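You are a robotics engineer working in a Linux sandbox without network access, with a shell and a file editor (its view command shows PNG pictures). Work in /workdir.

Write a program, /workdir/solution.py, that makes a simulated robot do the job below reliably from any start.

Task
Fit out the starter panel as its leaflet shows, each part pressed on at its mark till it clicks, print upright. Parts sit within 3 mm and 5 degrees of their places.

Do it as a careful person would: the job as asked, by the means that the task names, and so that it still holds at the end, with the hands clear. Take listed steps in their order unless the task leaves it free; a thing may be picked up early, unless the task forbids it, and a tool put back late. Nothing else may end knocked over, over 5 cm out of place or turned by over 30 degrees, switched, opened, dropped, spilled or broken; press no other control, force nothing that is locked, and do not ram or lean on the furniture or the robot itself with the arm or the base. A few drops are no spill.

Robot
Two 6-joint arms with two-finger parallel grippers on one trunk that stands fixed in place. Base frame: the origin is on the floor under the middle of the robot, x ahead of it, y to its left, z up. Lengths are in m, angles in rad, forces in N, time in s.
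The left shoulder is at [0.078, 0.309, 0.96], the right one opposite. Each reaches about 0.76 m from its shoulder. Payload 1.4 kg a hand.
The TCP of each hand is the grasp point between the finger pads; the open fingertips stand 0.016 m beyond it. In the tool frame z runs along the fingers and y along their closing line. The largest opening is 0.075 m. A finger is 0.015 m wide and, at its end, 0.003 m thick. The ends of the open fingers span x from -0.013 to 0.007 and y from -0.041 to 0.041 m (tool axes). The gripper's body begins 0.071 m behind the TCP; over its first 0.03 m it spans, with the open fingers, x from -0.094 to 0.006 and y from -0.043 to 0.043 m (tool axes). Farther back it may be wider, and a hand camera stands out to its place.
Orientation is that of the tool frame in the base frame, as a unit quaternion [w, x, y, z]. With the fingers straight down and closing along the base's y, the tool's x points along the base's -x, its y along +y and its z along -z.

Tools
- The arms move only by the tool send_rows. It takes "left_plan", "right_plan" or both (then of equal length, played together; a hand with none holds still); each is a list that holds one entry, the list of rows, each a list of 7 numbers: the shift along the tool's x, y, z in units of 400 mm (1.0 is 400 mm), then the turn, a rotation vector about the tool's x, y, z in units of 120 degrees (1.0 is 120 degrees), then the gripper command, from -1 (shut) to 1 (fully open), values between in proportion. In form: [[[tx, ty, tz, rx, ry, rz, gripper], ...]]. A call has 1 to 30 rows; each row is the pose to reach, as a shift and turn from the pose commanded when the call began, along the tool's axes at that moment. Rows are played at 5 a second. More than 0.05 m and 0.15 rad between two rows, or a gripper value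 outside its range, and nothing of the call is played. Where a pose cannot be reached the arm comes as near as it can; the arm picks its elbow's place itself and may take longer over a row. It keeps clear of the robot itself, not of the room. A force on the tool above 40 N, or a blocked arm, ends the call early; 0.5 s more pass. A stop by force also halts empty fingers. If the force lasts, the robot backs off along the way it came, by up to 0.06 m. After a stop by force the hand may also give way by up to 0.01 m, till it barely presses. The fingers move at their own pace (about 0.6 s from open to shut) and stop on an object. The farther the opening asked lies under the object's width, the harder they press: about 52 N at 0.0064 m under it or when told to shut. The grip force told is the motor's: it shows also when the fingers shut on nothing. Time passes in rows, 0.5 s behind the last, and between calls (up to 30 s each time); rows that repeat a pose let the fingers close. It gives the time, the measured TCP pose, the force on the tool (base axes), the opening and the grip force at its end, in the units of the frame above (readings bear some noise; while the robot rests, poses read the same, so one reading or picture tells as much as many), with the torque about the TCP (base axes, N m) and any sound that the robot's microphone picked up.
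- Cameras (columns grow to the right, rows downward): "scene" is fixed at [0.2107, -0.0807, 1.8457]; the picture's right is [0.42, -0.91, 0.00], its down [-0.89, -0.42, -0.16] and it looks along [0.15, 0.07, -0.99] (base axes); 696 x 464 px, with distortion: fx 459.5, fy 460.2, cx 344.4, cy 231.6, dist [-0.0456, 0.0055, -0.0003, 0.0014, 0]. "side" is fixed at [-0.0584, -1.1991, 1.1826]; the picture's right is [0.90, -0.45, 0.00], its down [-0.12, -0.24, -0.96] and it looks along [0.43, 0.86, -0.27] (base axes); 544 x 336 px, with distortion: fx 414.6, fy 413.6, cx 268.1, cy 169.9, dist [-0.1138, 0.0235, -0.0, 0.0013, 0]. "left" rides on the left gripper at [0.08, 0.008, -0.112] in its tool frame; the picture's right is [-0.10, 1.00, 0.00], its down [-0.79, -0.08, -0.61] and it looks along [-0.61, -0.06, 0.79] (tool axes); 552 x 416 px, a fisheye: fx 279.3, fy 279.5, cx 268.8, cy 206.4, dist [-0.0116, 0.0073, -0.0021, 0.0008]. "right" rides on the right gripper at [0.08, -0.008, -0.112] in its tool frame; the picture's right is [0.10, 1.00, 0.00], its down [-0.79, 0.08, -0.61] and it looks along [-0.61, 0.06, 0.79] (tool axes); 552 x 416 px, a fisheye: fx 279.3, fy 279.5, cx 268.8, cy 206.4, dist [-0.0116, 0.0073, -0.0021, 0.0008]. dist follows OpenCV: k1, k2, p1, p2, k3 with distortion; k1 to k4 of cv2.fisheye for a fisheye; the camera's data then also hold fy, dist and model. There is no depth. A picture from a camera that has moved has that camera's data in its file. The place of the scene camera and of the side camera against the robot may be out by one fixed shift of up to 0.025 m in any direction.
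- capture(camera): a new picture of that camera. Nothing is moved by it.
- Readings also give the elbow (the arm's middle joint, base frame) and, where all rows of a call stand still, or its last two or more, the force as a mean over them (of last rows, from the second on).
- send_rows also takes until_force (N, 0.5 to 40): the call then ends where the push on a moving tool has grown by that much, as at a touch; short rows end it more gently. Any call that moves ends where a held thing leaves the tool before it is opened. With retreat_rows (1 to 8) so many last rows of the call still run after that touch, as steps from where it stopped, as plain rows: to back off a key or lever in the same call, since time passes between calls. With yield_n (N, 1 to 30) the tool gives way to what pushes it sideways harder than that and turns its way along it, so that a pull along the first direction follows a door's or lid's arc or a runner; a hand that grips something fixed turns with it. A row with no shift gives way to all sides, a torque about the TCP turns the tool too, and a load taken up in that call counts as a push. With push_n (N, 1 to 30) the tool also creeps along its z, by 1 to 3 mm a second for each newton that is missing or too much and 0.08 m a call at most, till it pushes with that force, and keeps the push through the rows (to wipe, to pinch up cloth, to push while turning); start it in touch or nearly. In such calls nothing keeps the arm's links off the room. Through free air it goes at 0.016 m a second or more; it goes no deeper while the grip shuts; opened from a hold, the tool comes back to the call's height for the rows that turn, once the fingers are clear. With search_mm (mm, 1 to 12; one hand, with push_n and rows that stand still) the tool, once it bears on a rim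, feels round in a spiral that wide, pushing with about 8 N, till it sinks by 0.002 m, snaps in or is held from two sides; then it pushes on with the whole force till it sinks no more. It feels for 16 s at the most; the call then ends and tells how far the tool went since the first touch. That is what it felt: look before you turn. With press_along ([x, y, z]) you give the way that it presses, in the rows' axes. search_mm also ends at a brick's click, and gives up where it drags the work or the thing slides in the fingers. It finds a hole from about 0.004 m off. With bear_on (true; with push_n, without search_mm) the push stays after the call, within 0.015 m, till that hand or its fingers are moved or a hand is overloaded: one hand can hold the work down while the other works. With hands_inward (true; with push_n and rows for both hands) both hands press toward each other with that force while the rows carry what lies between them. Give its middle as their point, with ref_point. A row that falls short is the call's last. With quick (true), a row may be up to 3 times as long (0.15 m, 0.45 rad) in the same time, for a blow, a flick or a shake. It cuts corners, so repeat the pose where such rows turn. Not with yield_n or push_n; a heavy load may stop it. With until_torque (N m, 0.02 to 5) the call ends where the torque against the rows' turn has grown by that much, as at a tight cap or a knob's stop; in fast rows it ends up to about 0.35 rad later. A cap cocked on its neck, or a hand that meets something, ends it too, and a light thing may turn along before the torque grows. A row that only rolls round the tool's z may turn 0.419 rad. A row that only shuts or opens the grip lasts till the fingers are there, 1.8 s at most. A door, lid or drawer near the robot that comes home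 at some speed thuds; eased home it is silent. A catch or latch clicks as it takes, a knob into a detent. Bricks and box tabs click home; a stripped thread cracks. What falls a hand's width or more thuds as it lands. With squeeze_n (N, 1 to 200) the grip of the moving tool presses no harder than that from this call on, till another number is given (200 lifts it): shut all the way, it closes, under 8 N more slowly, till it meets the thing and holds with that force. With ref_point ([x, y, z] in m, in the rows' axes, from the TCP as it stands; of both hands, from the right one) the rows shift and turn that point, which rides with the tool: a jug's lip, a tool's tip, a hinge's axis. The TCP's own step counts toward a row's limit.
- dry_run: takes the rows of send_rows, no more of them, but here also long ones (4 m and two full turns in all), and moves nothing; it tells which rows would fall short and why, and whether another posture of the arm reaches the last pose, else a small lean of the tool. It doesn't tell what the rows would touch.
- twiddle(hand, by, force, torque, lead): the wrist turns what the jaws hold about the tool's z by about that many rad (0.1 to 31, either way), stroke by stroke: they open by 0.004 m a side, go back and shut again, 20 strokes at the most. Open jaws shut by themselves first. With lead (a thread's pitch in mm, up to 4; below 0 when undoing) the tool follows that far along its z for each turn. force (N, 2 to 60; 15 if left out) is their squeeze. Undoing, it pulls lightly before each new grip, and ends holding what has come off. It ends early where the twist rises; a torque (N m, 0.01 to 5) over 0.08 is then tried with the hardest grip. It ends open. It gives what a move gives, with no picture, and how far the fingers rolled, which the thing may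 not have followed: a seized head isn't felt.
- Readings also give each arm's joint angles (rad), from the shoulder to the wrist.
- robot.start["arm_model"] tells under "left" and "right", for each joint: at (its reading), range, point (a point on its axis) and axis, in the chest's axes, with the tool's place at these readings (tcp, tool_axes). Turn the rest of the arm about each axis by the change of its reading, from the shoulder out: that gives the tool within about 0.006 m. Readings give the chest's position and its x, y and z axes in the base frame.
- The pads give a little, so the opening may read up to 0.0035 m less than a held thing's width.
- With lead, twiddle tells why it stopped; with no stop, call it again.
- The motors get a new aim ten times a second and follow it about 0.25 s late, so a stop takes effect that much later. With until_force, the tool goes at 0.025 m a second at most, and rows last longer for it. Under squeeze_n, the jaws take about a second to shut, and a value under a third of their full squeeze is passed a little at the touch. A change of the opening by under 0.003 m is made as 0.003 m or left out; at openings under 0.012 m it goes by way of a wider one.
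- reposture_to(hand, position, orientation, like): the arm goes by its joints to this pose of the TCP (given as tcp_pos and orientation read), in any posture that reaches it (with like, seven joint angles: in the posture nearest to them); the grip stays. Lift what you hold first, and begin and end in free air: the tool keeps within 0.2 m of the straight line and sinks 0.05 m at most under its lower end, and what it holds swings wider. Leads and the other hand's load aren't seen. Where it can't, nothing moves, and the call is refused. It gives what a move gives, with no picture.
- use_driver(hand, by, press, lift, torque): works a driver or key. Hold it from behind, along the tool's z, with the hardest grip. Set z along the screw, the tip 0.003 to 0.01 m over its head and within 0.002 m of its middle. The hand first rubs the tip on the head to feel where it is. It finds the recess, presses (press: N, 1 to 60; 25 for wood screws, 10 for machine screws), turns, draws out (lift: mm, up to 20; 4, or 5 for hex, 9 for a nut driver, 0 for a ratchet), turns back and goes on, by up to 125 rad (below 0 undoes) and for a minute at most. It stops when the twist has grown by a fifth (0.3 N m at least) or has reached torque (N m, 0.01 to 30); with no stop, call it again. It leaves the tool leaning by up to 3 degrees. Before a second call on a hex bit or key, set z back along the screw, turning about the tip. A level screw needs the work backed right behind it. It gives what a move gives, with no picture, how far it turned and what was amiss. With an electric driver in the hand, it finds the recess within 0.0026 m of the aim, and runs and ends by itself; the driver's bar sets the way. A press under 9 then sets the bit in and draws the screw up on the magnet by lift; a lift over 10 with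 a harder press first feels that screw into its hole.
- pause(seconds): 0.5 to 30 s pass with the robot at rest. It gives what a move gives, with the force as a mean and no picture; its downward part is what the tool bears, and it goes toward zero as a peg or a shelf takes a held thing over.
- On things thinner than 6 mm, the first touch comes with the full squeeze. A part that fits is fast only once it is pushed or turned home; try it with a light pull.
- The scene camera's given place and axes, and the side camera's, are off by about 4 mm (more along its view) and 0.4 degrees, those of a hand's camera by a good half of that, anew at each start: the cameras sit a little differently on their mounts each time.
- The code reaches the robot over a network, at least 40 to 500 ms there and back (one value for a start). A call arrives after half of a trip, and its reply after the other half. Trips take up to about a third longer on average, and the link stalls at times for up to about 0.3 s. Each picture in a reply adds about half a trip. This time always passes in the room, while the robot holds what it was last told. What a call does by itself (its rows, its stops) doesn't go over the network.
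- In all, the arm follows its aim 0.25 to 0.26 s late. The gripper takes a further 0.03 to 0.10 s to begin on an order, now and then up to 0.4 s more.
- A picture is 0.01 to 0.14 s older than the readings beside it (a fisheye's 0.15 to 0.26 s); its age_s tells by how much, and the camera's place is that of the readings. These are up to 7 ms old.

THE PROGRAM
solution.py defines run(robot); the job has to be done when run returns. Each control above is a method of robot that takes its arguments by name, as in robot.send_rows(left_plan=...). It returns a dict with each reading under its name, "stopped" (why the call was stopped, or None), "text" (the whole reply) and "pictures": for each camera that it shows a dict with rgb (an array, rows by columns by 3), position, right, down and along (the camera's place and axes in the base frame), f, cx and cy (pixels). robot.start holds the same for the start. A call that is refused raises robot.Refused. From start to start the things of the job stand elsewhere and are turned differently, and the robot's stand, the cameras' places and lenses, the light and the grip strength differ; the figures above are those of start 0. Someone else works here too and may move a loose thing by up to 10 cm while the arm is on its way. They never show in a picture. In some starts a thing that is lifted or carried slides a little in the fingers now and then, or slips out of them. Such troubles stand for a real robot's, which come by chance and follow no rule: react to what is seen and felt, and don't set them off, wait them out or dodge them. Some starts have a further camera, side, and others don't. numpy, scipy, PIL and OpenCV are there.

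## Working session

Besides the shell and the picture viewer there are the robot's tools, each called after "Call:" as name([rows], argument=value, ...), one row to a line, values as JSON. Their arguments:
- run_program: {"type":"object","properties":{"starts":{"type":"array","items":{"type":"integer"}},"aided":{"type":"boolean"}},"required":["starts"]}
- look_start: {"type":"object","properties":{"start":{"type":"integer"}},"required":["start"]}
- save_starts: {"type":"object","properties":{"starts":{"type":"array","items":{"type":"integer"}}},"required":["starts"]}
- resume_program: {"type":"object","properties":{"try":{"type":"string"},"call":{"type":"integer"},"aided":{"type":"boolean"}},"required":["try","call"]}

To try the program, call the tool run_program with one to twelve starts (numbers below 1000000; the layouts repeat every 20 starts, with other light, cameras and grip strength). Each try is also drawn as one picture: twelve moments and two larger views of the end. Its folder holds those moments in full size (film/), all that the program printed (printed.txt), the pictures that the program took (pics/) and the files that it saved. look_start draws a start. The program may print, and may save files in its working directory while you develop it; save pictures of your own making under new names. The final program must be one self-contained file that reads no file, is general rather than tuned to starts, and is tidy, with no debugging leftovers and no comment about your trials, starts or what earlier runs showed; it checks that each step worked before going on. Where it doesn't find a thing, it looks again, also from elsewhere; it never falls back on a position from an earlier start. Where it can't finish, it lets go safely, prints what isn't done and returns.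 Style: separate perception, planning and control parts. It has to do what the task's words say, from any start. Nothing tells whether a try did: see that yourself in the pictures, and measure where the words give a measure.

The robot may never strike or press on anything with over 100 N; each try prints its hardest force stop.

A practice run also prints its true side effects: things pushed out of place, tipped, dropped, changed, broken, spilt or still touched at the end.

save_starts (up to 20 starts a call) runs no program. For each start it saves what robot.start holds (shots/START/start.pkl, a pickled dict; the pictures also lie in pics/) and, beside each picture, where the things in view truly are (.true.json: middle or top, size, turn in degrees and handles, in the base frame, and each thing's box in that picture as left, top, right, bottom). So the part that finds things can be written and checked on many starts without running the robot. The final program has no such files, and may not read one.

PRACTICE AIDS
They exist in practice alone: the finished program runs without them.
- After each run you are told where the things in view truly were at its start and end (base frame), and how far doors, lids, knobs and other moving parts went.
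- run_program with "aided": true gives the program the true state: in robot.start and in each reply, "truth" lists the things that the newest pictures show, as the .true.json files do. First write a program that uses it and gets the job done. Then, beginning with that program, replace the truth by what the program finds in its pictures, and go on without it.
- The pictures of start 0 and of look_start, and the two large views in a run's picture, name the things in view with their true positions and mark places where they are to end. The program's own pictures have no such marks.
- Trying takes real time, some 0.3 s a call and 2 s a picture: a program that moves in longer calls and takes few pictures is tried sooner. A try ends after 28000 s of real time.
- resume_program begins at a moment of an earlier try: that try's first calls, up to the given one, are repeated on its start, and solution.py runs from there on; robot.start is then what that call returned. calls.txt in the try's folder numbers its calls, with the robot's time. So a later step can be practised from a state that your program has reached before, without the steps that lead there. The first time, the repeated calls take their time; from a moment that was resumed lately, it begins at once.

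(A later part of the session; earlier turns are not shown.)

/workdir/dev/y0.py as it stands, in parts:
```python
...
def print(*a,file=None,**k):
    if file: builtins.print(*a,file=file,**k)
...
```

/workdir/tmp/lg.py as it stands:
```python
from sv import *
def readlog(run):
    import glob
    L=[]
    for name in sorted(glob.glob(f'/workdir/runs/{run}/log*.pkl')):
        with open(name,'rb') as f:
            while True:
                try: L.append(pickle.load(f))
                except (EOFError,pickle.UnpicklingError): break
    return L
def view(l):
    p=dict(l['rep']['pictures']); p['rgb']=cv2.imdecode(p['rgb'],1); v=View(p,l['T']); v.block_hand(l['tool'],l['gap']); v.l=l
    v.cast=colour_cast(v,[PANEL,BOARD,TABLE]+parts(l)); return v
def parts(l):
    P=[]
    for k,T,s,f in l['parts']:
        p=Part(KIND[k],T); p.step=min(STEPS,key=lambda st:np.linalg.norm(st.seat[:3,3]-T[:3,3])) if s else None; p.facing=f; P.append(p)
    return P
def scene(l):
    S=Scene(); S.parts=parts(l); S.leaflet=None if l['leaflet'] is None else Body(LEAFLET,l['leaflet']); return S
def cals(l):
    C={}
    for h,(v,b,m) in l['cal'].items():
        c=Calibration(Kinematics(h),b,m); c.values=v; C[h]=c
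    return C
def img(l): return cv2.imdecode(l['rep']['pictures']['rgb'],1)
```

```bash
cd /workdir/tmp && sed -n '112,200p' ../runs/026_start83/out.txt | sed 's/ \+/ /g' | grep -n "STEP\|then\|TRIAL\|!!\|SEAT\|SETB\|stuck\|pull" | cut -c1-170; cat > w6.py <<'E'
from lg import *
L=readlog(sys.argv[1]); last=None
for l in L[int(sys.argv[3]):]:
    c=[(t['centre'],t.get('yaw')) for t in l['rep'].get('truth',[]) if t['name']==sys.argv[2] and np.linalg.norm(np.array(t['centre'])-eval(sys.argv[4]))<.012]
    if c and c!=last: print(l['n'],c,l['rep'].get('heard') or '',end=' | '); last=c
E
python w6.py 026_start83 "end stop" 330 "(.321,.022,.753)"
```

```text
4:STEP 13 end stop right press cost 15.8 at [270.7 -35.3 7.5] up [-0. -0. 1.] z [ 0.5 0.3 -0.8] pad [ 0. 0. 22.9] y [0. 1. 0.] # 336 cpu 145 min 19
9: then True 9.1 [ 74.6 -72. 0.4] z [-0.6 0. -0.8]
14:TRIAL (0.005, 0) [-1.5 0.6 6.5 2.3 7.7 16.2] [ 1.2 -0. 0.1 -1.4 -6. 16.1] 0
19: !! 370 {'heard': 'snap'} None
20:TRIAL (0.01, 0) [-2. 0.3 6.6 -1.6 12.1 16.7] [-1.6 0.1 0.1 -2. 7.4 19.6] 1
21:f0.7 STEP 11 blue terminal right down cost 33.2 at [380.4 -78.3 -4.9] up [-1. 0.1 -0.2] z [-0.4 -0.1 -0.9] pad [-5.9 0. 16. ] y [0. 1. 0.] # 373 cpu 162 min 21
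26: then False 31.7 [309.3 18.7 -1.9] z [-0.1 0. -1. ]
29:STEP 11 blue terminal right down cost 29.4 at [330.5 10.7 -2. ] up [-1. 0. -0.] z [-0.7 0.1 -0.7] pad [-5.9 0. 26.3] y [ 0. -1. 0.] # 391 cpu 182 min 22
34: then False 23.8 [315. -90. -7.8] z [-0.7 0. -0.7]
37:STEP 11 blue terminal right press cost 21.2 at [312.1 -95. 13.2] up [ 0. -0. 1.] z [-0.7 0. -0.7] pad [-5.9 0. 21.1] y [0. 1. 0.] # 410 cpu 186 min 23
42: then True 16.6 [ 50.7 -72. 0.4] z [-0.7 0. -0.7]
47:TRIAL (0.016, 0) [-1.4 0.9 7. 3.1 4.7 -1. ] [-0.6 0.3 0.1 2.5 -0.9 2.6] 0
52:TRIAL (0.01, 0) [ 0.6 0.5 7. -1.9 -5.6 -4.7] [ 1.9 0.1 0.5 -1.6 -16.5 -4.7] 0
58:TRIAL (0.005, 1) [-1.4 1.4 7.3 12.2 5.3 -0.4] [-2.3 0.7 3.4 13.1 5.9 6.1] 0
64:TRIAL (0, 0) [ 0.6 0.3 6.9 -3.3 4.4 5.2] [ 4.8 -0.1 0.6 -2.9 -19.5 -1.6] 0
69:TRIAL (0.016, 1) [ 1.2 -0.2 7.2 -2.5 0.6 -3.5] [0.3 0.1 0.5 2. 0.4 0.8] 0
75:TRIAL (0.005, 0) [ 0.8 0.4 5.8 -0.9 1.7 -2.1] [ 2. 0.6 0.6 0.2 -5. -1.6] 0
82:TRIAL (0.01, 1) [ 1.5 0.2 5.7 -8.1 -4.4 -11.1] [ 1. 0.5 1.3 -5.6 -3.3 -9.1] 0
86:f19.3 14.6 13.3 10.8 10.2 SETBACK something is in the way of the right hand
350 [([0.322, 0.02, 0.763], -90.0)]  | 351 [([0.323, 0.022, 0.764], -90.0)]  | 352 [([0.323, 0.022, 0.764], -89.0)]  | 354 [([0.321, 0.02, 0.758], -89.0)]  | 355 [([0.321, 0.024, 0.76], -89.0)]  | 357 [([0.321, 0.02, 0.753], -89.0)]  | 363 [([0.322, 0.021, 0.762], -90.0)]  | 364 [([0.322, 0.022, 0.763], -90.0)]  | 365 [([0.322, 0.022, 0.763], -89.0)]  | 367 [([0.321, 0.02, 0.758], -89.0)]  | 368 [([0.321, 0.024, 0.76], -89.0)]  | 370 [([0.321, 0.024, 0.753], -89.0)] snap | 546 [([0.321, 0.02, 0.754], -88.0)]  | 547 [([0.321, 0.019, 0.754], -88.0)]  | 548 [([0.322, 0.018, 0.754], -88.0)]  | 719 [([0.321, 0.018, 0.754], -88.0)]  | 
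```

```bash
cd /workdir && wc -l src/* && cat src/k_arm.py
```

```text
    68 src/a_geometry.py
   132 src/b_shapes.py
   141 src/c_kit.py
   139 src/d_robot.py
   220 src/e_vision.py
   166 src/f_calibration.py
   298 src/g_finding.py
   115 src/g_scene.py
   208 src/h_planning.py
   268 src/i_regrasp.py
   212 src/k_arm.py
   481 src/l_skills.py
  2448 total


# =============================================================================
# Control: one arm, steered by its joints
# =============================================================================

class Setback(Exception):
    """A step went wrong in a way that a fresh look and another attempt may mend."""


class Ear:
    """Counts the parts that were heard to click home, less those that were heard to pop off."""

    def __init__(self):
        self.count = 0

    def listen(self, reply):
        for sound in re.findall("snap|click|pop", str(reply.get("heard"))):
            self.count += -1 if sound == "pop" else 1


class Lag:
    """How far ahead of the soft, sticky joints their aims have to be; learnt from moves through free air.

    The unknowns, six of each: the joints' friction, their droop, and an offset of the commanded pose."""

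    FRICTION = np.array([3.5, 5.5, 7, 9.5, 10.5, 11]) * 0.001
    SIGMA = np.r_[0.3 * FRICTION, [0.003] * 6, [0.7 * MM] * 3, [0.002] * 3]
    FRICTION_BY_LOAD = np.array([0.1, 0.125, 0.1, 0.08, 0.11, 0.1])
    DROOP_BY_WEIGHT = np.array([0, 0.03, 0, 0, 0.06, 0])

    def __init__(self, kinematics):
        self.kinematics = kinematics
        self.values, self.covariance = np.r_[self.FRICTION, np.zeros(12)], np.diag(self.SIGMA ** 2)

    def _slopes(self, q, direction):
        return np.c_[np.diag(direction), np.eye(6), np.linalg.pinv(self.kinematics.jacobian(q, PAD))]

    def lead(self, q, direction, torques):
        """For joints to move in these directions (0: to rest easy) while they put these torques on a load."""
        weight = self.kinematics.weight_torques(q)
        effort = torques - self.DROOP_BY_WEIGHT * weight + direction * self.FRICTION_BY_LOAD * np.abs(weight - torques)
        return self._slopes(q, direction) @ self.values + effort / JOINT_STIFFNESS

    def learn(self, q, direction, surprise):
        slopes, surprise = self._slopes(q, direction)[direction != 0], surprise[direction != 0]
        noise = (slopes[:, 12:] * self.SIGMA[12:] ** 2) @ slopes[:, 12:].T + 0.0015 ** 2 * np.eye(len(slopes))
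        self.covariance += np.diag((0.07 * self.SIGMA) ** 2)
        spread = slopes @ self.covariance @ slopes.T
        misfit = surprise @ np.linalg.solve(spread + noise, surprise)
        gain = self.covariance @ slopes.T @ np.linalg.inv(spread + noise * max(misfit / 12, 1) ** 2)
        self.values += gain @ surprise
        self.covariance -= gain @ slopes @ self.covariance


class Arm:
    """Sends rows that make the joints follow given angles."""

    REST = np.zeros(6)

    def __init__(self, robot, hand, ear):
        self.robot, self.hand, self.ear = robot, hand, ear
        self.kinematics = Kinematics(hand)
        self.lag, self.calibration, self.correction = Lag(self.kinematics), None, pose()
        self.q, self.drift, self.torques = np.zeros((3, 6))
        self.read(robot.start)
        self.aim, self.adrift, self.opening, self.burden = self.q, True, FULL_GAP, 0.0

    def read(self, reply):
        """Take in a reply.  The joints read in coarse steps; the places of the tool and the elbow refine them."""
        w, *xyz = reply[self.hand + "_orientation"]
        self.told = pose(Rotation.from_quat([*xyz, w]).as_matrix(), reply[self.hand + "_tcp_pos"])
        q = self.kinematics.refine(np.delete(reply[self.hand + "_joint angles"], 2), self.told[:3, 3], reply[self.hand + "_elbow"])
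        self.drift = np.clip(self.drift + (q - self.q) / 0.002, -1, 1)
        self.q, self.gap = q, reply[self.hand + "_finger_gap"]
        self.ear.listen(reply)

    @property
    def tool(self):
        """The tool's pose in the world, as corrected by the last picture."""
        return self.correction @ self.calibration.tool(self.q, self.drift, self.torques)

    @property
    def centred(self):
        """The readings with each joint in the middle of its play."""
        return self.q - self._play(self.q, self.drift)

    def joints(self, tool):
        return self.calibration.joints(inverse(self.correction) @ tool)

    def jacobian(self, point):
        return self.calibration.jacobian(self.q, point)

    def _play(self, q, direction):
        return self.calibration.true_angles(q) - self.calibration.true_angles(q, direction) if self.calibration else 0

    def _aim(self, q, direction):
        lifting = self.burden * self.kinematics.jacobian(q, PAD)[2]
        return q + self._play(q, direction) + self.lag.lead(q, direction, self.torques + lifting)

    def _resume(self):
        """Command the pose that the arm has, so that rows count from a known pose again.  Close to the robot's own
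        body this is refused, and the arm stays adrift till a later move."""
        q, T = self.q, self.kinematics.forward(self.q)
        x, y, z, w = Rotation.from_matrix(T[:3, :3]).as_quat().tolist()
        with contextlib.suppress(self.robot.Refused):
            self.read(self.robot.reposture_to(hand=self.hand, position=T[:3, 3].tolist(), orientation=[w, x, y, z],
                                              like=np.insert(q, 2, 0).tolist()))
            self.aim, self.adrift = q, False
        note(*["  ADRIFT"] * self.adrift)

    def _send(self, aims, pace=1.0):
        """Lead the joints' aims through these angles, at that share of the top speed."""
        if self.adrift:
            self._resume()
        steps, last = [], self.aim
        for aim in np.clip(aims, JOINT_LOW + 0.003, JOINT_HIGH - 0.003):
            poses = self.kinematics.forward(np.linspace(last, aim, 9))
            moves = np.linalg.inv(poses[:-1]) @ poses[1:]
            size = max(np.linalg.norm(moves[:, :3, 3], axis=1).max() / 0.046,
                       np.linalg.norm(rotvec(moves[:, :3, :3]), axis=1).max() / 0.135)
            steps += list(np.linspace(last, aim, int(8 * size / pace) + 2)[1:])
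            last = aim
        for first in range(0, len(steps), 20):
            chunk = steps[first:first + 20]
            moves = inverse(self.kinematics.forward(self.aim)) @ self.kinematics.forward(chunk)
            rows = np.c_[moves[:, :3, 3] / 0.4, rotvec(moves[:, :3, :3]) / np.radians(120),
                         np.full(len(chunk), np.clip(2 * self.opening / FULL_GAP - 1, -1, 1))]
            try:
                reply = self.robot.send_rows(**{self.hand + "_plan": [rows.tolist()]})
            except self.robot.Refused as refusal:
                raise Setback(f"the {self.hand} arm refused a move: {refusal}") from None
            self.read(reply)
            self.aim = chunk[-1]
            if reply["stopped"] or any("out of reach" in key for key in reply):
                self.aim, self.adrift, self.torques = self.q, True, self.REST
                raise Setback(f"the {self.hand} arm fell short: {reply['stopped'] or 'out of reach'}")

    def follow(self, waypoints, pace=1.0):
        """Move through free air along these readings."""
        self.torques = self.REST
        aims, last = [], self.centred
        for q in waypoints:
            travel = q - last
            direction = np.clip(travel / 0.004, -1, 1)
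            under_way = last + travel * min(0.03 / (np.abs(travel).max() + 1e-9), 0.3)
            aims += [self._aim(under_way, direction), self._aim(q, direction)]
            last = q
        self._send(aims + aims[-1:] * 2, pace)
        note(follow=(self.hand, last - travel, last, self.aim, self.q))
        note("f%.1f" % (apart(self.kinematics.forward(last), self.kinematics.forward(self.centred))[0] * 1000), end=" ")
        if np.abs(travel).max() > 0.2 and not self.adrift:
            self.lag.learn(last, direction * (np.abs(travel) > 0.015), last - self.centred)

    def _step(self, step, urge=0.0, pace=1.0):
        """Move some joints a little, with an extra urge against sticking, while the others rest."""
        before = self.centred
        self._send([self._aim(before + step + urge * np.sign(step), np.sign(step))] * 2, pace)
        note(nudge=(self.hand, before, before + step, self.aim, self.centred))
        return (self.centred - before) * np.sign(step) < 0.4 * np.abs(step)

    def steer(self, tool, tolerance, limit=5 * MM, point=PAD, weights=PLAIN_WEIGHTS):
        """Go slowly to a nearby pose, till a point of the tool frame misses its place by a weighted twist this small."""
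        q, urge = self.joints(tool), np.zeros(6)
        if np.abs(q - self.q).max() > 0.7:
            raise Setback(f"the {self.hand} hand's goal has moved too far")
        if self.torques.any() or np.linalg.norm(PLAIN_WEIGHTS @ self.jacobian(point) @ (q - self.centred)) > 6 * MM:
            self.follow([q], 0.35)
        for enough in [tolerance] * 6 + [max(tolerance, 3 * MM)] * 4:
            jacobian = weights @ self.jacobian(point)
            error = jacobian @ (q - self.centred)
            step = plan_nudge(jacobian, error)
            note("%.1f" % (np.linalg.norm(error) * 1000), end=" ")
            if not enough < np.linalg.norm(error) < 15 * MM or not step.any() or urge.max() > 0.007:
                break
            urge += 0.0025 * self._step(step, urge)
        if np.linalg.norm(jacobian @ (q - self.centred)) > limit:
            self.adrift = True
            raise Setback(f"something is in the way of the {self.hand} hand")

    def lower(self, point, height):
        """Lower a point of the tool frame by the shoulder alone, so that its way there is certain."""
        step = SHOULDER * max(height / -self.jacobian(point)[2, 1], LEAST_STEPS[1])
        if self._step(step).any():
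            self._step(step, 0.005)

    def stir(self, point, offset):
        """Urge a point of the tool frame round a place beside it in a narrowing spiral, so lightly that anything stops it."""
        spiral = np.r_[0.3, 0.65, np.linspace(1, 0, 38)] * np.exp(1j * np.linspace(0, 7 * np.pi, 40))
        jacobian = self.jacobian(point)[:2]
        compliance = jacobian * LIGHT_JOINTS / JOINT_STIFFNESS
        forces = 1.3 * np.c_[spiral.real, spiral.imag] + np.clip(np.linalg.solve(compliance @ jacobian.T, offset), -1, 1)
        steps = forces @ compliance
        self._send([self._aim(self.centred + step, np.sign(change)) for step, change in zip(steps, np.diff(steps, axis=0, prepend=0))])

    def press(self, point, force):
        """Bear with this force (world axes) on what a point of the tool frame rests on."""
        jacobian = self.jacobian(point)
        before = self.calibration.true_angles(self.q, self.drift, self.torques)
        self.torques = force @ jacobian[:3]
        give = self.calibration.true_angles(self.q, self.drift, self.torques) - before
        self._step(SHOULDER * (max(jacobian[2] @ give, 0) / -jacobian[2, 1] + 0.002), pace=0.3)

    def relax(self):
        self.torques = self.REST
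        self._step(self.REST, pace=0.3)

    def grip(self, opening):
        if self.torques.any():
            self.relax()
        self.opening = opening
        self._send([self._aim(self.centred, self.REST)] * 5)
```

```bash
cd /workdir && cat src/l_skills.py | head -520
```

```text
# =============================================================================
# Control: looking, picking, setting down and pressing on
# =============================================================================

EMPTY_GAP = 3 * MM
THIN_ALLOWANCE = 0.4 * MM * X  # for the left arm, which draws thin parts a little its way as it presses
DITHERS = np.array([(0, 0, 0), (-1, 0.4, 0), (1, -0.4, 0), (-0.5, -0.7, 0)]) * MM


class Workcell:
    """Both arms and the scene.  One arm works at a time, while the other is parked."""

    def __init__(self, robot):
        self.robot, self.scene, self.ear = robot, Scene(), Ear()
        self.arms = {hand: Arm(robot, hand, self.ear) for hand in HANDS}
        self.arm = self.arms["left"]
        self.load = self.hold = None
        self.suspects, self.astray = [], False
        self.stand = inverse(pose(about(Z, -90), (0.45, 0, 0.74)))
        self.random = np.random.default_rng(0)

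    @property
    def foot(self):
        """The held part's origin in the tool frame."""
        return inverse(self.hold.grasp)[:3, 3]

    @property
    def clicks(self):
        """Above zero once the held part has clicked, below zero if a fitted part has come off."""
        return self.ear.count - len(self.scene.fitted)

    @property
    def calibrations(self):
        return {hand: arm.calibration for hand, arm in self.arms.items()}

    def planner(self):
        """A planner for the part in the hand."""
        return Planner(self.calibrations, self.scene.obstacles(self.load), self.load, self.hold)

    # ---- getting about

    def space(self, arm, wary=False):
        """What an arm has to keep clear of; `wary` adds all places where an unseen part may be."""
        return Space(arm.calibration, self.scene.obstacles(self.load) + [UNSURVEYED] * wary)

    def use(self, hand):
        if self.arm is not self.arms[hand]:
            self.park()
            self.arm = self.arms[hand]
            self.arm.adrift = True
        return self.arm

    def park(self):
        if np.abs(self.arm.q - PARKED).max() > 0.1:
            self.travel(PARKED)

    def travel(self, q, wary=False):
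        arm = self.arm
        load = Body(self.load.shape, inverse(self.hold.grasp)) if self.load else None
        way = self.space(arm, wary).route(arm.q, q, max(arm.gap, arm.opening), load)
        if way is None:
            raise Setback(f"the {arm.hand} arm has no free way")
        arm.correction = pose()
        arm.follow(way, 0.7 if load else 1.0)

    def back_off(self):
        """Raise the hand a little, as far as the arm's reach and the robot's own body let it."""
        arm = self.arm
        q = np.array([arm.joints(shift(share * HOVER * way_out(arm.tool)) @ arm.tool) for share in (1, 0.7, 0.4)])
        free = (joint_slack(q) > 0) & (self.space(arm).spheres(q, arm.gap)[2] > -5 * MM)
        if free.any():
            arm.follow([q[free.argmax()]], 0.35)

    # ---- looking

    def look(self):
        """A picture from the working hand, placed in the world."""
        arm, calibration = self.arm, self.arm.calibration
        arm.correction = pose()
        view = View(self.robot.capture(camera=arm.hand)["pictures"][arm.hand], arm.tool @ calibration.mount)
        view.block_hand(arm.tool, arm.gap)
        self.place_load()
        note(before=view.T)
        fit, holds = self.scene.register(view, 2 * calibration.doubt(arm.q))
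        if holds:
            calibration.learn(arm.q, arm.drift, view.T, fit.information)
        arm.correction = view.T @ inverse(calibration.mount) @ inverse(arm.tool)
        self.place_load()
        note(look=(self, view))
        if self.scene.parts and fit.weight.sum() > 60 and fit.match < 0.33:
            self.astray = True
            raise Setback("the panel isn't where it was")
        return view

    def place_load(self):
        if self.load:
            self.load.T = self.arm.tool @ inverse(self.hold.grasp)

    def allow_shift(self, distance):
        for calibration in self.calibrations.values():
            calibration.loosen(distance)

    def look_at(self, point, distance, merit):
        """Look at a point from the viewpoint that a function of the readings and lines of sight rates best."""
        for extra in (0, 0.04, 0.08):
            q, sights = self.space(self.arm, True).viewpoints(np.array(point), distance + extra)
            if len(q):
                self.arm.opening = FULL_GAP
                self.travel(q[merit(q, sights).argmax()], True)
                return [self.look()]
        return []

    def find_panel(self, *searches):
        """With the arms parked, place the robot roughly in the world, by the fixed camera."""
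        picture = self.robot.capture(camera="scene")["pictures"]["scene"]
        for search in searches:
            self.stand = inverse(search_panel(View(picture, self.stand @ camera_pose(picture)), *search)) @ self.stand

    def find_panel_again(self):
        """Find out how the panel has slid on its board."""
        before = self.stand
        self.back_off()
        self.park()
        self.find_panel((0.14, 0.12, [0], range(-30, 31, 3), 6 * MM), (0.14, 0.02, [0], np.arange(-3, 3.1, 0.3), 2 * MM))
        self.scene.leave_behind(self.stand @ inverse(before))
        for hand, calibration in self.calibrations.items():
            note("  RELOCATE", to_twist(self.stand @ inverse(before)) * 1000, calibration.slide * 1000)
            calibration.relocate(self.stand @ inverse(before))
        self.astray = False

    def calibrate(self, hand):
        """Look at the panel in postures as unlike each other as may be."""
        arm, postures, views = self.use(hand), [], []

        def merit(q, sights):
            novelty = [np.linalg.norm((q - other) * (1, 1, 1, 1, 1, 0.6), axis=1) for other in postures]
            return -4 * sights[:, 2] + (np.min(novelty, 0) if postures else -0.3 * np.abs(q[:, 5]))

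        for x, y, distance in ((0, 0, 0.36), (0.03, 0, 0.33)) + ((0.05, -0.03, 0.3),) * 3 + ((0.1, 0, 0.3),):
            views += self.look_at((arm.kinematics.sign * x, y, 0), distance, merit)
            postures.append(arm.q)
        return views

    def scan(self, hand, spots, distance=0.29):
        """Look down on each of these spots; after the first survey, never twice from the same place."""
        arm = self.use(hand)

        def merit(q, sights):
            return -6 * sights[:, 2] - 0.3 * np.abs(q - arm.q).max(1) - 0.5 * np.abs(arm.calibration.tool(q)[:, 0, 0])

        spots = spots + self.random.uniform(-0.025, 0.025, np.shape(spots)) * bool(self.scene.parts)
        return [view for x, y in spots for view in self.look_at((x, y, 0), distance, merit)]

    def scan_side(self, hand):
        spots = [(0.18, 0.16), (0.19, 0.02), (0.19, -0.13), (0.29, -0.07), (0.29, 0.08), (0.38, 0.14), (0.39, 0), (0.38, -0.14)]
        return self.scan(hand, np.array(spots) * (self.arms[hand].kinematics.sign, 1))

    def start_up(self):
        """Find the panel, learn the arms' errors, and find the parts and the leaflet."""
        mounts = {hand: inverse(arm.told) @ camera_pose(self.robot.start["pictures"][hand]) for hand, arm in self.arms.items()}
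        for hand in HANDS:
            self.use(hand).follow([PARKED])
        self.find_panel((0.42, 0.25, np.arange(-0.1, 0.11, 0.05), range(-30, 31, 5), 12 * MM),
                        (0.42, 0.03, np.arange(-0.04, 0.041, 0.01), range(-3, 4), 6 * MM))
        for hand, arm in self.arms.items():
            arm.calibration = Calibration(arm.kinematics, self.stand, mounts[hand])
        views = []
        for hand, calibration in self.calibrations.items():
            own = self.calibrate(hand) + self.scan_side(hand)
            calibration.fingertips = find_fingertips(own, calibration.mount)
            calibration.solve()
            calibration.home = calibration.base
            views += own
        self.scene.leaflet = find_leaflet(views)
        self.scene.revise(views, WHOLE_TABLE)

    def search(self, point, least=0.47):
        """Look anew at the surroundings of a point, and at the whole table if a part stays missing."""
        note("  SEARCH", point * 1000, [k.name for k in self.scene.missing])
        ring = np.array([(0, 0), (0.06, 0.06), (0.06, -0.06), (-0.06, -0.06), (-0.06, 0.06)])
        hand = self.arm.hand if abs(point[0]) < 0.08 else HANDS[int(point[0] > 0)]
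        views = self.scan(hand, point[:2] + ring, 0.27)
        self.scene.revise(views, point[:2] + np.outer(SIDES, (0.18, 0.18)))
        if self.scene.missing:
            views += self.scan(hand, 1.3 * ring + (0, -0.03)) + self.scan_side(hand) + self.scan_side(HANDS[hand == HANDS[0]])
            self.scene.revise(views, WHOLE_TABLE, least)

    def watch_load(self):
        """Look how the part lies in the hand, and where that is."""
        view = self.look()
        if self.arm.gap < EMPTY_GAP or not self.scene.track_load(view, self.arm.tool, self.load):
            raise Setback(f"the {self.load.kind.name} doesn't show in the hand as it was taken")
        self.hold = self.hold._replace(grasp=inverse(self.load.T) @ self.arm.tool)
        note(held_T=self.load.T)
        return view

    def miss(self, T):
        """By what twist, about its own origin and in the world's axes, the held part misses a pose."""
        self.place_load()
        return to_twist(shift(-T[:3, 3]) @ self.load.T @ pose(T[:3, :3].T))

    # ---- handling

    def check_pick(self, part, hold):
        """Look whether a part, and those round it, are still where a hold can take it."""
        view, scene = self.look(), self.scene
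        if not scene.confirm([view], part) and scene.shown(view, part) > 0.3:
            raise Setback(f"the {part.kind.name} isn't where it was")
        if not Planner(self.calibrations, scene.obstacles(part), part).allows(hold):
            raise Setback(f"the {part.kind.name} can't be taken that way after all")
        strays = [other for other in scene.strays(view, part.middle) if other not in self.suspects]
        if strays:
            self.suspects += strays
            raise Setback(f"the {strays[0].kind.name} near the {part.kind.name} isn't where it was")

    def grasp(self, part, hold):
        """From above, bring the fingers round a part, clear of its shoulders till the last, and shut them."""
        arm = self.arm
        arm.steer(approach(part, hold, 14 * MM, SHOULDER_ROOM), 3 * MM, 8 * MM)
        self.check_pick(part, hold)
        arm.steer(part.T @ hold.reach, 1.8 * MM)
        slide = to_twist(inverse(part.T @ hold.reach @ shift(PAD)) @ arm.tool @ shift(PAD)) * (1, 0, 1, 0, 1, 0)
        arm.grip(0)
        note("   gap %.1f of %.1f" % (arm.gap * 1000, hold.width * 1000))
        if abs(arm.gap - hold.width) > 4 * MM:
            raise Setback(f"the fingers didn't shut on the {part.kind.name} as they should")
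        self.load, self.hold = part, hold._replace(grasp=hold.grasp @ shift(PAD) @ from_twist(slide) @ shift(-PAD))
        arm.burden = part.kind.weight
        part.visited.append(part.T)

    def pick(self, part, hold):
        arm = self.use(hold.hand)
        arm.opening = hold.opening
        self.travel(arm.calibration.joints(approach(part, hold, HOVER, SHOULDER_ROOM)))
        self.check_pick(part, hold)
        try:
            self.grasp(part, hold)
        except Setback:
            arm.grip(hold.opening)
            raise
        finally:
            self.back_off()
        self.watch_load()

    def bring(self, T, tolerance, weights=PLAIN_WEIGHTS, rounds=1):
        """Steer the held part to a nearby pose, and look by how much it misses that."""
        for _ in range(rounds):
            self.arm.steer(T @ self.hold.grasp, 0.8 * tolerance, 8 * MM, self.foot, weights)
            self.look()
            note("   at", self.miss(T) * 1000, "%.1f" % (np.linalg.norm(weights @ self.miss(T)) * 1000), held_T=self.load.T)
            miss = np.linalg.norm(weights @ self.miss(T))
            if miss < tolerance:
                break
        return miss

    def let_go(self):
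        self.arm.burden = 0.0
        self.arm.grip(self.arm.gap + JAW_ROOM)
        self.load = self.hold = None
        self.back_off()

    def set_down(self, T):
        arm, part = self.arm, self.load
        self.travel(arm.calibration.joints(shift(HOVER * Z) @ T @ self.hold.grasp))
        try:
            self.bring(shift(7 * MM * Z) @ T, 3 * MM, rounds=2)
        except Setback:
            if self.miss(T)[2] > 18 * MM:
                part.visited.append(T)
                raise
        arm.lower(self.foot, part.corners[:, 2].min() - BOARD_Z)
        arm.press(self.foot, -3 * Z)
        self.place_load()
        self.let_go()
        if not self.scene.confirm([self.look()], part):
            raise Setback(f"the {part.kind.name} didn't stay as it was set down")

    def enter(self, goal, rim, leeway):
        """Line the held part up just over the rim of its seat, lower it, and feel for the place where it catches."""
        jacobian, size = self.arm.jacobian(self.foot), self.load.shape.size
        slant = 2.5 * MM * jacobian[:3, 1] / jacobian[2, 1]
        slant[0] = max(slant[0], 0.2 * MM - leeway)
        weights = sliding_weights(jacobian, 0.25, (0.02, 0.04, np.clip(2.2 * size[0], 0.025, 0.1)))
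        if self.bring(shift(rim * Z + slant) @ goal, 0.75 * MM, weights, rounds=3) > 3.5 * MM:
            raise Setback(f"the {self.load.kind.name} can't be lined up with its seat")
        self.arm.lower(self.foot, self.miss(goal)[2] - rim + 3.5 * MM)
        note("   low", self.miss(goal) * 1000)
        self.arm.stir(self.foot, -self.miss(goal)[:2])

    def press_home(self, seat, bias):
        """Press harder and harder, leaning a little towards the middle of the seat, till the part clicks or strays."""
        lean = np.clip(-1500 * self.miss(seat)[:2], -2, 2) + (bias, 0)
        for force in np.linspace(12, HARDEST_PRESS, 4):
            note("   F%.0f" % force, self.miss(seat) * 1000)
            if self.clicks or np.abs(self.miss(seat)[:2]).max() > 6 * MM:
                break
            self.arm.press(self.foot, np.r_[lean, -force])
        note(*["   click at", self.arm.torques @ np.linalg.pinv(self.arm.jacobian(self.foot)[:3])] * (self.clicks > 0))
        self.arm.relax()

    def stays_down(self, height):
        """Pull at the held part by aiming the soft arm that much higher; tells whether the part holds against that."""
        arm, start = self.arm, self.arm.tool
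        arm.follow([arm.joints(shift(height * Z) @ start)], 0.2)
        note("   pull %.0f rose %.1f" % (height * 1000, (arm.tool[2, 3] - start[2, 3]) * 1000))
        if arm.tool[2, 3] - start[2, 3] > 4 * MM + height / 5:
            return False
        arm.relax()
        return True

    def grip_higher(self):
        """Take a part that has caught on its seat a little higher up, in case the fingertips stand on something."""
        arm = self.arm
        arm.grip(arm.gap + 6 * MM)
        with contextlib.suppress(Setback):
            arm.steer(shift(5 * MM * Z) @ self.load.T @ self.hold.grasp, 1.5 * MM)
        arm.grip(0)
        note("   HIGHER", to_twist(inverse(self.hold.grasp) @ inverse(self.load.T) @ arm.tool) * 1000, arm.gap)
        slide = to_twist(inverse(self.load.T @ self.hold.grasp) @ arm.tool) * (1, 0, 1, 0, 1, 0)
        self.hold = self.hold._replace(grasp=self.hold.grasp @ from_twist(slide))

    def press_on(self, step, seat):
        """Press the held part on till it clicks; where it doesn't, lift it off and try again a little to the side."""
        arm, part = self.arm, self.load
        over, bias = shift(10 * MM * X + HOVER * Z) @ seat, 0.0
        allowance = THIN_ALLOWANCE * (arm.hand == "left" and part.shape.size[0] < 13 * MM)
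        self.travel(arm.calibration.joints(over @ self.hold.grasp))
        for dither in DITHERS:
            self.ear.count -= max(self.clicks, 0)
            if self.clicks:
                raise Setback("a fitted part has come off")
            view = self.watch_load()
            if not self.planner().can_press(seat):
                raise Setback(f"the {part.kind.name} has slid in the fingers")
            if step.base:
                self.scene.confirm([view], self.scene.fitted_for(step.base), 0.3)
            goal, leeway = plan_seat(self.scene, step, seat)
            middle = goal if step.base else shift(allowance) @ seat
            note("   goal", to_twist(inverse(seat) @ goal) * 1000, "leeway %.1f" % (leeway * 1000), goal=(goal, step.rim))
            self.bring(shift(4 * MM * X + (step.rim + 8 * MM) * Z) @ goal, 3 * MM)
            self.enter(shift(dither + allowance) @ goal, step.rim, leeway)
            self.press_home(middle, bias)
            if self.clicks > 0:
                break
            self.look()
            miss = self.miss(goal)[:3]
            note("   stuck", self.miss(goal) * 1000, "bias %.1f" % bias)
            if miss[2] < step.rim - 2.5 * MM:
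                bias = np.clip(bias - 1500 * miss[0], -4, 2)
            if np.abs(miss).max() < 3.5 * MM and self.stays_down(15 * MM):
                self.grip_higher()
                self.press_home(middle, bias)
                if self.clicks > 0:
                    break
                if self.stays_down(HOVER):
                    print(f"The {part.kind.name} holds against a hard pull, though no click was heard.")
                    break
            arm.follow([arm.joints(over @ self.hold.grasp)], 0.35)
        else:
            raise Setback(f"the {part.kind.name} didn't click")
        self.leave_on(step)
        self.check_seated(part)
        note("   SEATED", part.kind.name, to_twist(shift(-seat[:3, 3]) @ part.T @ pose(seat[:3, :3].T)) * 1000)

    def leave_on(self, step):
        """Let go of the held part, which is fast on its seat."""
        self.load.T, self.load.step = step.seat, step
        self.ear.count = len(self.scene.fitted)
        self.let_go()

    def check_seated(self, part):
        """Look whether a part that has clicked has stayed on, from above if the hand hides it."""
        if not self.scene.confirm([self.look()], part):
            views = self.scan(self.arm.hand, part.middle[:2] + np.outer(SIDES, (0.04, 0.02)))
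            if any(self.scene.plain_in(view, part) for view in views) and not self.scene.confirm(views, part):
                part.step = None
                raise Setback(f"the {part.kind.name} came off again")

    def carry_out(self, planned, step):
        """Pick a part up and take it where it goes best as it really lies in the hand."""
        part = planned.part
        self.allow_shift(0.7 * MM)
        part.tried.append(part.T @ planned.hold.reach)
        self.pick(part, planned.hold)
        move = self.planner().onward(step)
        note("   then", move.pressing, "%.1f" % move.cost, move.destination[:3, 3] * 1000, "z", (move.destination @ self.hold.grasp)[:3, 2])
        if planned.pressing:
            part.tried.append(planned.destination @ planned.hold.grasp)
        if np.isinf(move.cost):
            raise Setback(f"the {part.kind.name} lies badly in the hand")
        if move.pressing:
            self.press_on(step, move.destination)
        else:
            self.set_down(move.destination)

    def recover(self, step):
        """Put things straight between two moves: let go of a part that has clicked, count the fitted part next to
        the work as loose if one has popped, set any other part down, or look for it if the hand has lost it."""
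        if self.load and (self.load.step or self.clicks > 0 and np.abs(self.miss(step.seat)[:3]).max() < 10 * MM):
            self.leave_on(step)
        while self.clicks < 0 and self.scene.fitted:
            note("  BLAME")
            min(self.scene.fitted, key=lambda part: part.distance(apply(step.seat, step.kind.shape.middle))).step = None
        if self.astray or self.arm.calibration.slide > 13 * MM:
            self.find_panel_again()
        if not self.load:
            return
        self.arm.grip(0)
        if self.arm.gap < EMPTY_GAP:
            self.scene.parts.remove(self.load)
            self.load, self.hold, self.arm.burden = None, None, 0.0
            self.back_off()
            self.search(self.arm.tool[:3, 3])
        else:
            self.back_off()
            with contextlib.suppress(Setback):
                self.watch_load()
            self.set_down(self.planner().aside(step.seat).destination)


# =============================================================================
# The job
# =============================================================================

def do_step(cell, step, most_moves=30, most_dead_ends=3):
    """Work at one step of the leaflet till it is done or an earlier one has come undone; tells whether it came to that."""
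    scene, before = cell.scene, cell.scene.fitted
    spared, doubtful, dead_ends = [], None, 0
    for _ in range(most_moves):
        move = None
        try:
            cell.recover(step)
            if scene.fitted != before or dead_ends > most_dead_ends:
                break
            if doubtful is not None:
                cell.search(doubtful, 0.5 - 0.03 * dead_ends)
                doubtful = None
            move = plan_step(cell.calibrations, scene, step, spared)
            if move:
                note(move=(step, move))
                spared.append(move.part)
                cell.carry_out(move, step)
            else:
                note("  DEAD END")
                doubtful = next((part.middle for part in scene.loose if part.kind is step.kind), np.zeros(3))
                spared, dead_ends = [], dead_ends + 1
        except Setback as setback:
            print(f"Fitting the {step.kind.name}: {setback}.")
            note("  SETBACK", setback, setback=1)
            cell.allow_shift(3 * MM)
            if move and not cell.load:
                doubtful = move.part.middle
    return scene.fitted != before


def finish(cell, step):
    """Put down whatever is still in a hand, and take the hands clear."""
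    for _ in range(3):
        try:
            cell.recover(step)
            return cell.park()
        except Setback as setback:
            print(f"Clearing the hands: {setback}.")


def run(robot):
    cell, step = Workcell(robot), STEPS[0]
    try:
        cell.start_up()
    except Setback as setback:
        print(f"Looking over the table: {setback}.")
    else:
        for _ in range(2 * len(STEPS)):
            step = cell.scene.open_steps[0]
            if not do_step(cell, step) or not cell.scene.open_steps:
                break
        finish(cell, step)
    left = ", ".join(step.kind.name for step in cell.scene.open_steps)
    print(f"Not fitted: {left}." if left else "The panel is fitted out.")
```

```bash
cd /workdir && cat dev/z3.py && cat dev/y0.py && cat dev/mk.sh && cat tmp/ed.py
```

```text
CAP_MIN=42; VAR={'e':.01,'arc':0}; WANT={}
def _press(self,point,force):
    jacobian=self.jacobian(point); start=self.centred; aims=[]; sink=np.zeros(6)
    if not self.torques.any() and VAR['e']:
        sink=SHOULDER*VAR['e']
        if VAR['arc']: sink=sink-np.linalg.pinv(jacobian[:2]*np.array([1,0,0,1,0,0]))@(jacobian[:2]@sink)*min(1,.008/VAR['e'])
        aims=[self._aim(start+sink,np.sign(sink))]*3
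    before=self.calibration.true_angles(self.q,self.drift,self.torques)
    self.torques=force@jacobian[:3]
    give=self.calibration.true_angles(self.q,self.drift,self.torques)-before
    step=SHOULDER*(max(jacobian[2]@give,0)/-jacobian[2,1]+0.002)+sink
    self._send(aims+[self._aim(start+step,np.sign(step))]*2,.3)
    note(nudge=(self.hand,start,start+step,self.aim,self.centred))
_strain=Planner.strain
def strain2(self,hand,tools,widths,pressing=False,grace=0.0,degrees=0):
    s=_strain(self,hand,tools,widths,pressing,grace,degrees)
    if pressing and not grace: s[(hand!=WANT['hand'])|(tools[:,0,2]<WANT['lo'])|(tools[:,0,2]>WANT['hi'])]=np.inf
    return s
Planner.strain=strain2
_press_on=Workcell.press_on
def press_on2(self,step,seat):
    arm,part=self.arm,self.load
    over=shift(10*MM*X+HOVER*Z)@seat
    self.travel(arm.calibration.joints(over@self.hold.grasp))
    V=[(0,0),(.005,0),(.01,0),(.016,0),(.005,1),(.01,1),(.016,1)]
    for k in RNG.permutation(7):
        VAR['e'],VAR['arc']=V[k]
        self.watch_load()
        goal=seat
        self.bring(shift(4*MM*X+(step.rim+8*MM)*Z)@goal,3*MM)
        self.enter(goal,step.rim,.4*MM)
        m0=self.miss(goal); n0=N[0]
        _press(arm,self.foot,np.r_[np.clip(-1500*m0[:2],-2,2),-11])
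        m1=self.miss(goal); n1=N[0]
        arm.relax()
        note('TRIAL',V[k],m0*1000,m1*1000,self.clicks,trial=dict(v=V[k],m0=m0,m1=m1,n0=n0,n1=n1,click=self.clicks,hand=arm.hand,tool=arm.tool,q=arm.q,step=[s is step for s in STEPS].index(True)))
        if self.clicks>0:
            return self.leave_on(step)
        arm.follow([arm.joints(shift(6*MM*X+25*MM*Z)@seat@self.hold.grasp)],0.35)
    _press_on(self,step,seat)
Workcell.press_on=press_on2
def run(robot):
    import traceback
    CUR.update(n=0,kind='start',rep={k:v for k,v in robot.start.items() if k!='pictures'}); res=''
    try:
        cell=Workcell(Rec(robot)); cell.start_up(); S=cell.scene
        for _ in range(9):
            opts=[]
            for _ in range(6):
                h,lo,hi=[('right',-.55,-.3),('right',-.55,-.3),('right',-.75,-.55),('right',-.75,-.55),('left',.2,.45),('left',-.1,.1),('right',-.2,.1)][RNG.integers(7)]
                WANT.update(hand=h,lo=lo,hi=hi)
                for i in RNG.permutation(14):
                    st=STEPS[i]
                    if S.fitted_for(st) or S.fitted_for(STEPS[i+1]): continue
                    for p in S.loose:
                        if p.kind is st.kind and p.print_known:
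                            P=Planner(cell.calibrations,S.obstacles(p),p); g=P._twins(st.seat); ends={x:P._table(x,g,True,True) for x in HANDS}
                            if ends[h].min()<16: opts.append((P._first_move(g,ends,np.zeros(len(g)),True).cost-ends[h].min()>9,(p.middle[0]>0)!=(h=='right'),RNG.random(),i))
                if opts: break
            step=STEPS[min(opts)[-1]]; SB[0]=3
            try: res+='.' if do_step(cell,step,6,0) else 'F'
            except Skip: res+='S'
    except Cap: note('CAP'); res+=' cap'
    except Exception: note(traceback.format_exc()); res+=' exc'
    finally: flush(); note('END calls',N[0]); builtins.print(res,N[0],'calls %.0f min'%((time.time()-T0)/60))

# ---- dev
import pickle,time,sys,builtins
np.set_printoptions(suppress=True,linewidth=200,precision=1)
cv2.setNumThreads(1)
OUT=open('out.txt','w'); LOGF=[open('log00.pkl','wb')]; CUR={}; N=[0]; CELL=[None]; T0=time.time(); SB=[0]
CAP_MIN=125; CAP_CALLS=2300; CAP_SB=6; ONLY=None; GO_ON=True; HOOK=lambda c,i:0
RNG=np.random.default_rng()
class Cap(BaseException): pass
class Skip(BaseException): pass
def print(*a,file=None,**k):
    if file: builtins.print(*a,file=file,**k)
def flush():
    if LOGF[-1].tell()>30e6: LOGF.append(open('log%02d.pkl'%len(LOGF),'wb'))
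    if CUR: pickle.dump(dict(CUR),LOGF[-1]); LOGF[-1].flush(); CUR.clear()
def note(*a,end='\n',look=None,move=None,setback=0,**k):
    if a: print(*a,file=OUT,flush=True,end=end)
    CUR.update(k)
    if setback:
        SB[0]+=1
        if SB[0]>CAP_SB: raise Skip()
    if look:
        c,v=look; a=c.arm; CELL[0]=c
        CUR.update(T=v.T,tool=a.tool,q=a.q,drift=a.drift,gap=a.gap,torques=a.torques,match=v.match,parts=[(p.kind.name,p.T,bool(p.step),p.facing) for p in c.scene.parts],load=c.scene.parts.index(c.load) if c.load else None,leaflet=c.scene.leaflet and c.scene.leaflet.T,
                   cal={h:(x.values,x.base,x.mount) for h,x in c.calibrations.items()})
        if c.scene.parts or v.match<.45: note('    #%d m%.2f e%.1f'%(N[0],v.match,1000*np.linalg.norm(apply(v.T,[0,0,.15])-apply(CUR['before'],[0,0,.15]))),end='')
    if move:
        s,m=move; s=[x is s for x in STEPS].index(True); CUR['step']=s
        note('STEP',s,m.part.kind.name,m.hold.hand,'press' if m.pressing else 'down','cost %.1f'%m.cost,'at',m.part.middle*1000,'up',m.part.T[2,:3],'z',(m.part.T@m.hold.reach)[:3,2],'pad',apply(m.hold.grasp,PAD)*1000,'y',m.hold.grasp[:3,1],'#',N[0],'cpu %.0f'%time.process_time(),'min %.0f'%((time.time()-T0)/60))
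class Rec:
    def __init__(s,r): s.r=r; s.start=r.start; s.Refused=r.Refused
    def __getattr__(s,n):
        def f(**k):
            if N[0]>CAP_CALLS or time.time()-T0>60*CAP_MIN: raise Cap()
            flush(); N[0]+=1; rep=getattr(s.r,n)(**k); r=dict(rep); r.pop('text',0)
            if n=='capture':
                p=dict(r['pictures'][k['camera']]); p['rgb']=cv2.imencode('.jpg',np.asarray(p['rgb']),[1,97,cv2.IMWRITE_JPEG_SAMPLING_FACTOR,0x111111])[1]; r['pictures']=p
            CUR.update(n=N[0],kind=n,rep=r,cam=k.get('camera'),held=CELL[0] and CELL[0].load and CELL[0].load.kind.name,tq=CELL[0] and CELL[0].arm.torques)
            odd={x:rep[x] for x in rep if x not in s.start and x!='truth' and 'mean' not in x and 'allow' not in x and 'stop' not in x}
            if n!='capture' and (odd or rep.get('stopped')): note('   !!',N[0],odd,rep.get('stopped'))
            return rep
        return f
def run(robot):
    import traceback
    CUR.update(n=0,kind='start',rep={k:v for k,v in robot.start.items() if k!='pictures'}); res=''
    try:
        cell=Workcell(Rec(robot)); cell.start_up(); note('MISSING',[k.name for k in cell.scene.missing])
        skipped=[]
        for _ in range(34):
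            todo=[i for i,s in enumerate(STEPS) if not cell.scene.fitted_for(s) and i not in skipped and (not ONLY or i in ONLY) and not (s.base and not cell.scene.fitted_for(s.base))]
            if not todo: break
            i=todo[0]; step=STEPS[i]
            SB[0]=0; HOOK(cell,i)
            try: ok=do_step(cell,step)
            except Skip: ok=False
            except Exception:
                note(traceback.format_exc()); ok=False; res+='E'
                if res.count('E')>1: raise
            res+=('<' if not cell.scene.fitted_for(step) else '.' if not SB[0] else str(SB[0])) if ok else 'F'
            if not ok:
                note('FAILED',i); skipped.append(i)
                if not GO_ON: break
        finish(cell,step)
    except Cap: note('CAP'); res+=' cap'
    except Exception: note(traceback.format_exc()); res+=' exc'
    finally: flush(); note('END calls',N[0],'cpu %.0f'%time.process_time()); builtins.print(res,N[0],'calls %.0f min'%((time.time()-T0)/60))
#!/bin/bash
cd /workdir; bash dev/build.sh; (echo "import os; os.environ['OPENBLAS_NUM_THREADS']='1'"; cat dev/lib.py; for f in "$@"; do cat dev/$f.py; done) > solution.py; python -m py_compile solution.py
def sub(f,a,b,n=1):
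    import glob; p=glob.glob('/workdir/src/'+f+'*')[0] if '/' not in f else '/workdir/'+f
    s=open(p).read(); assert s.count(a)>=1 and (n==0 or s.count(a)==n),(f,a,s.count(a)); open(p,'w').write(s.replace(a,b))
def between(f,a,z,b):
    import glob; p=glob.glob('/workdir/src/'+f+'*')[0] if '/' not in f else '/workdir/'+f
    s=open(p).read(); assert s.count(a)==1,(f,a,s.count(a)); i=s.index(a); j=s.index(z,i+1) if z else len(s); open(p,'w').write(s[:i]+b+s[j:])
```

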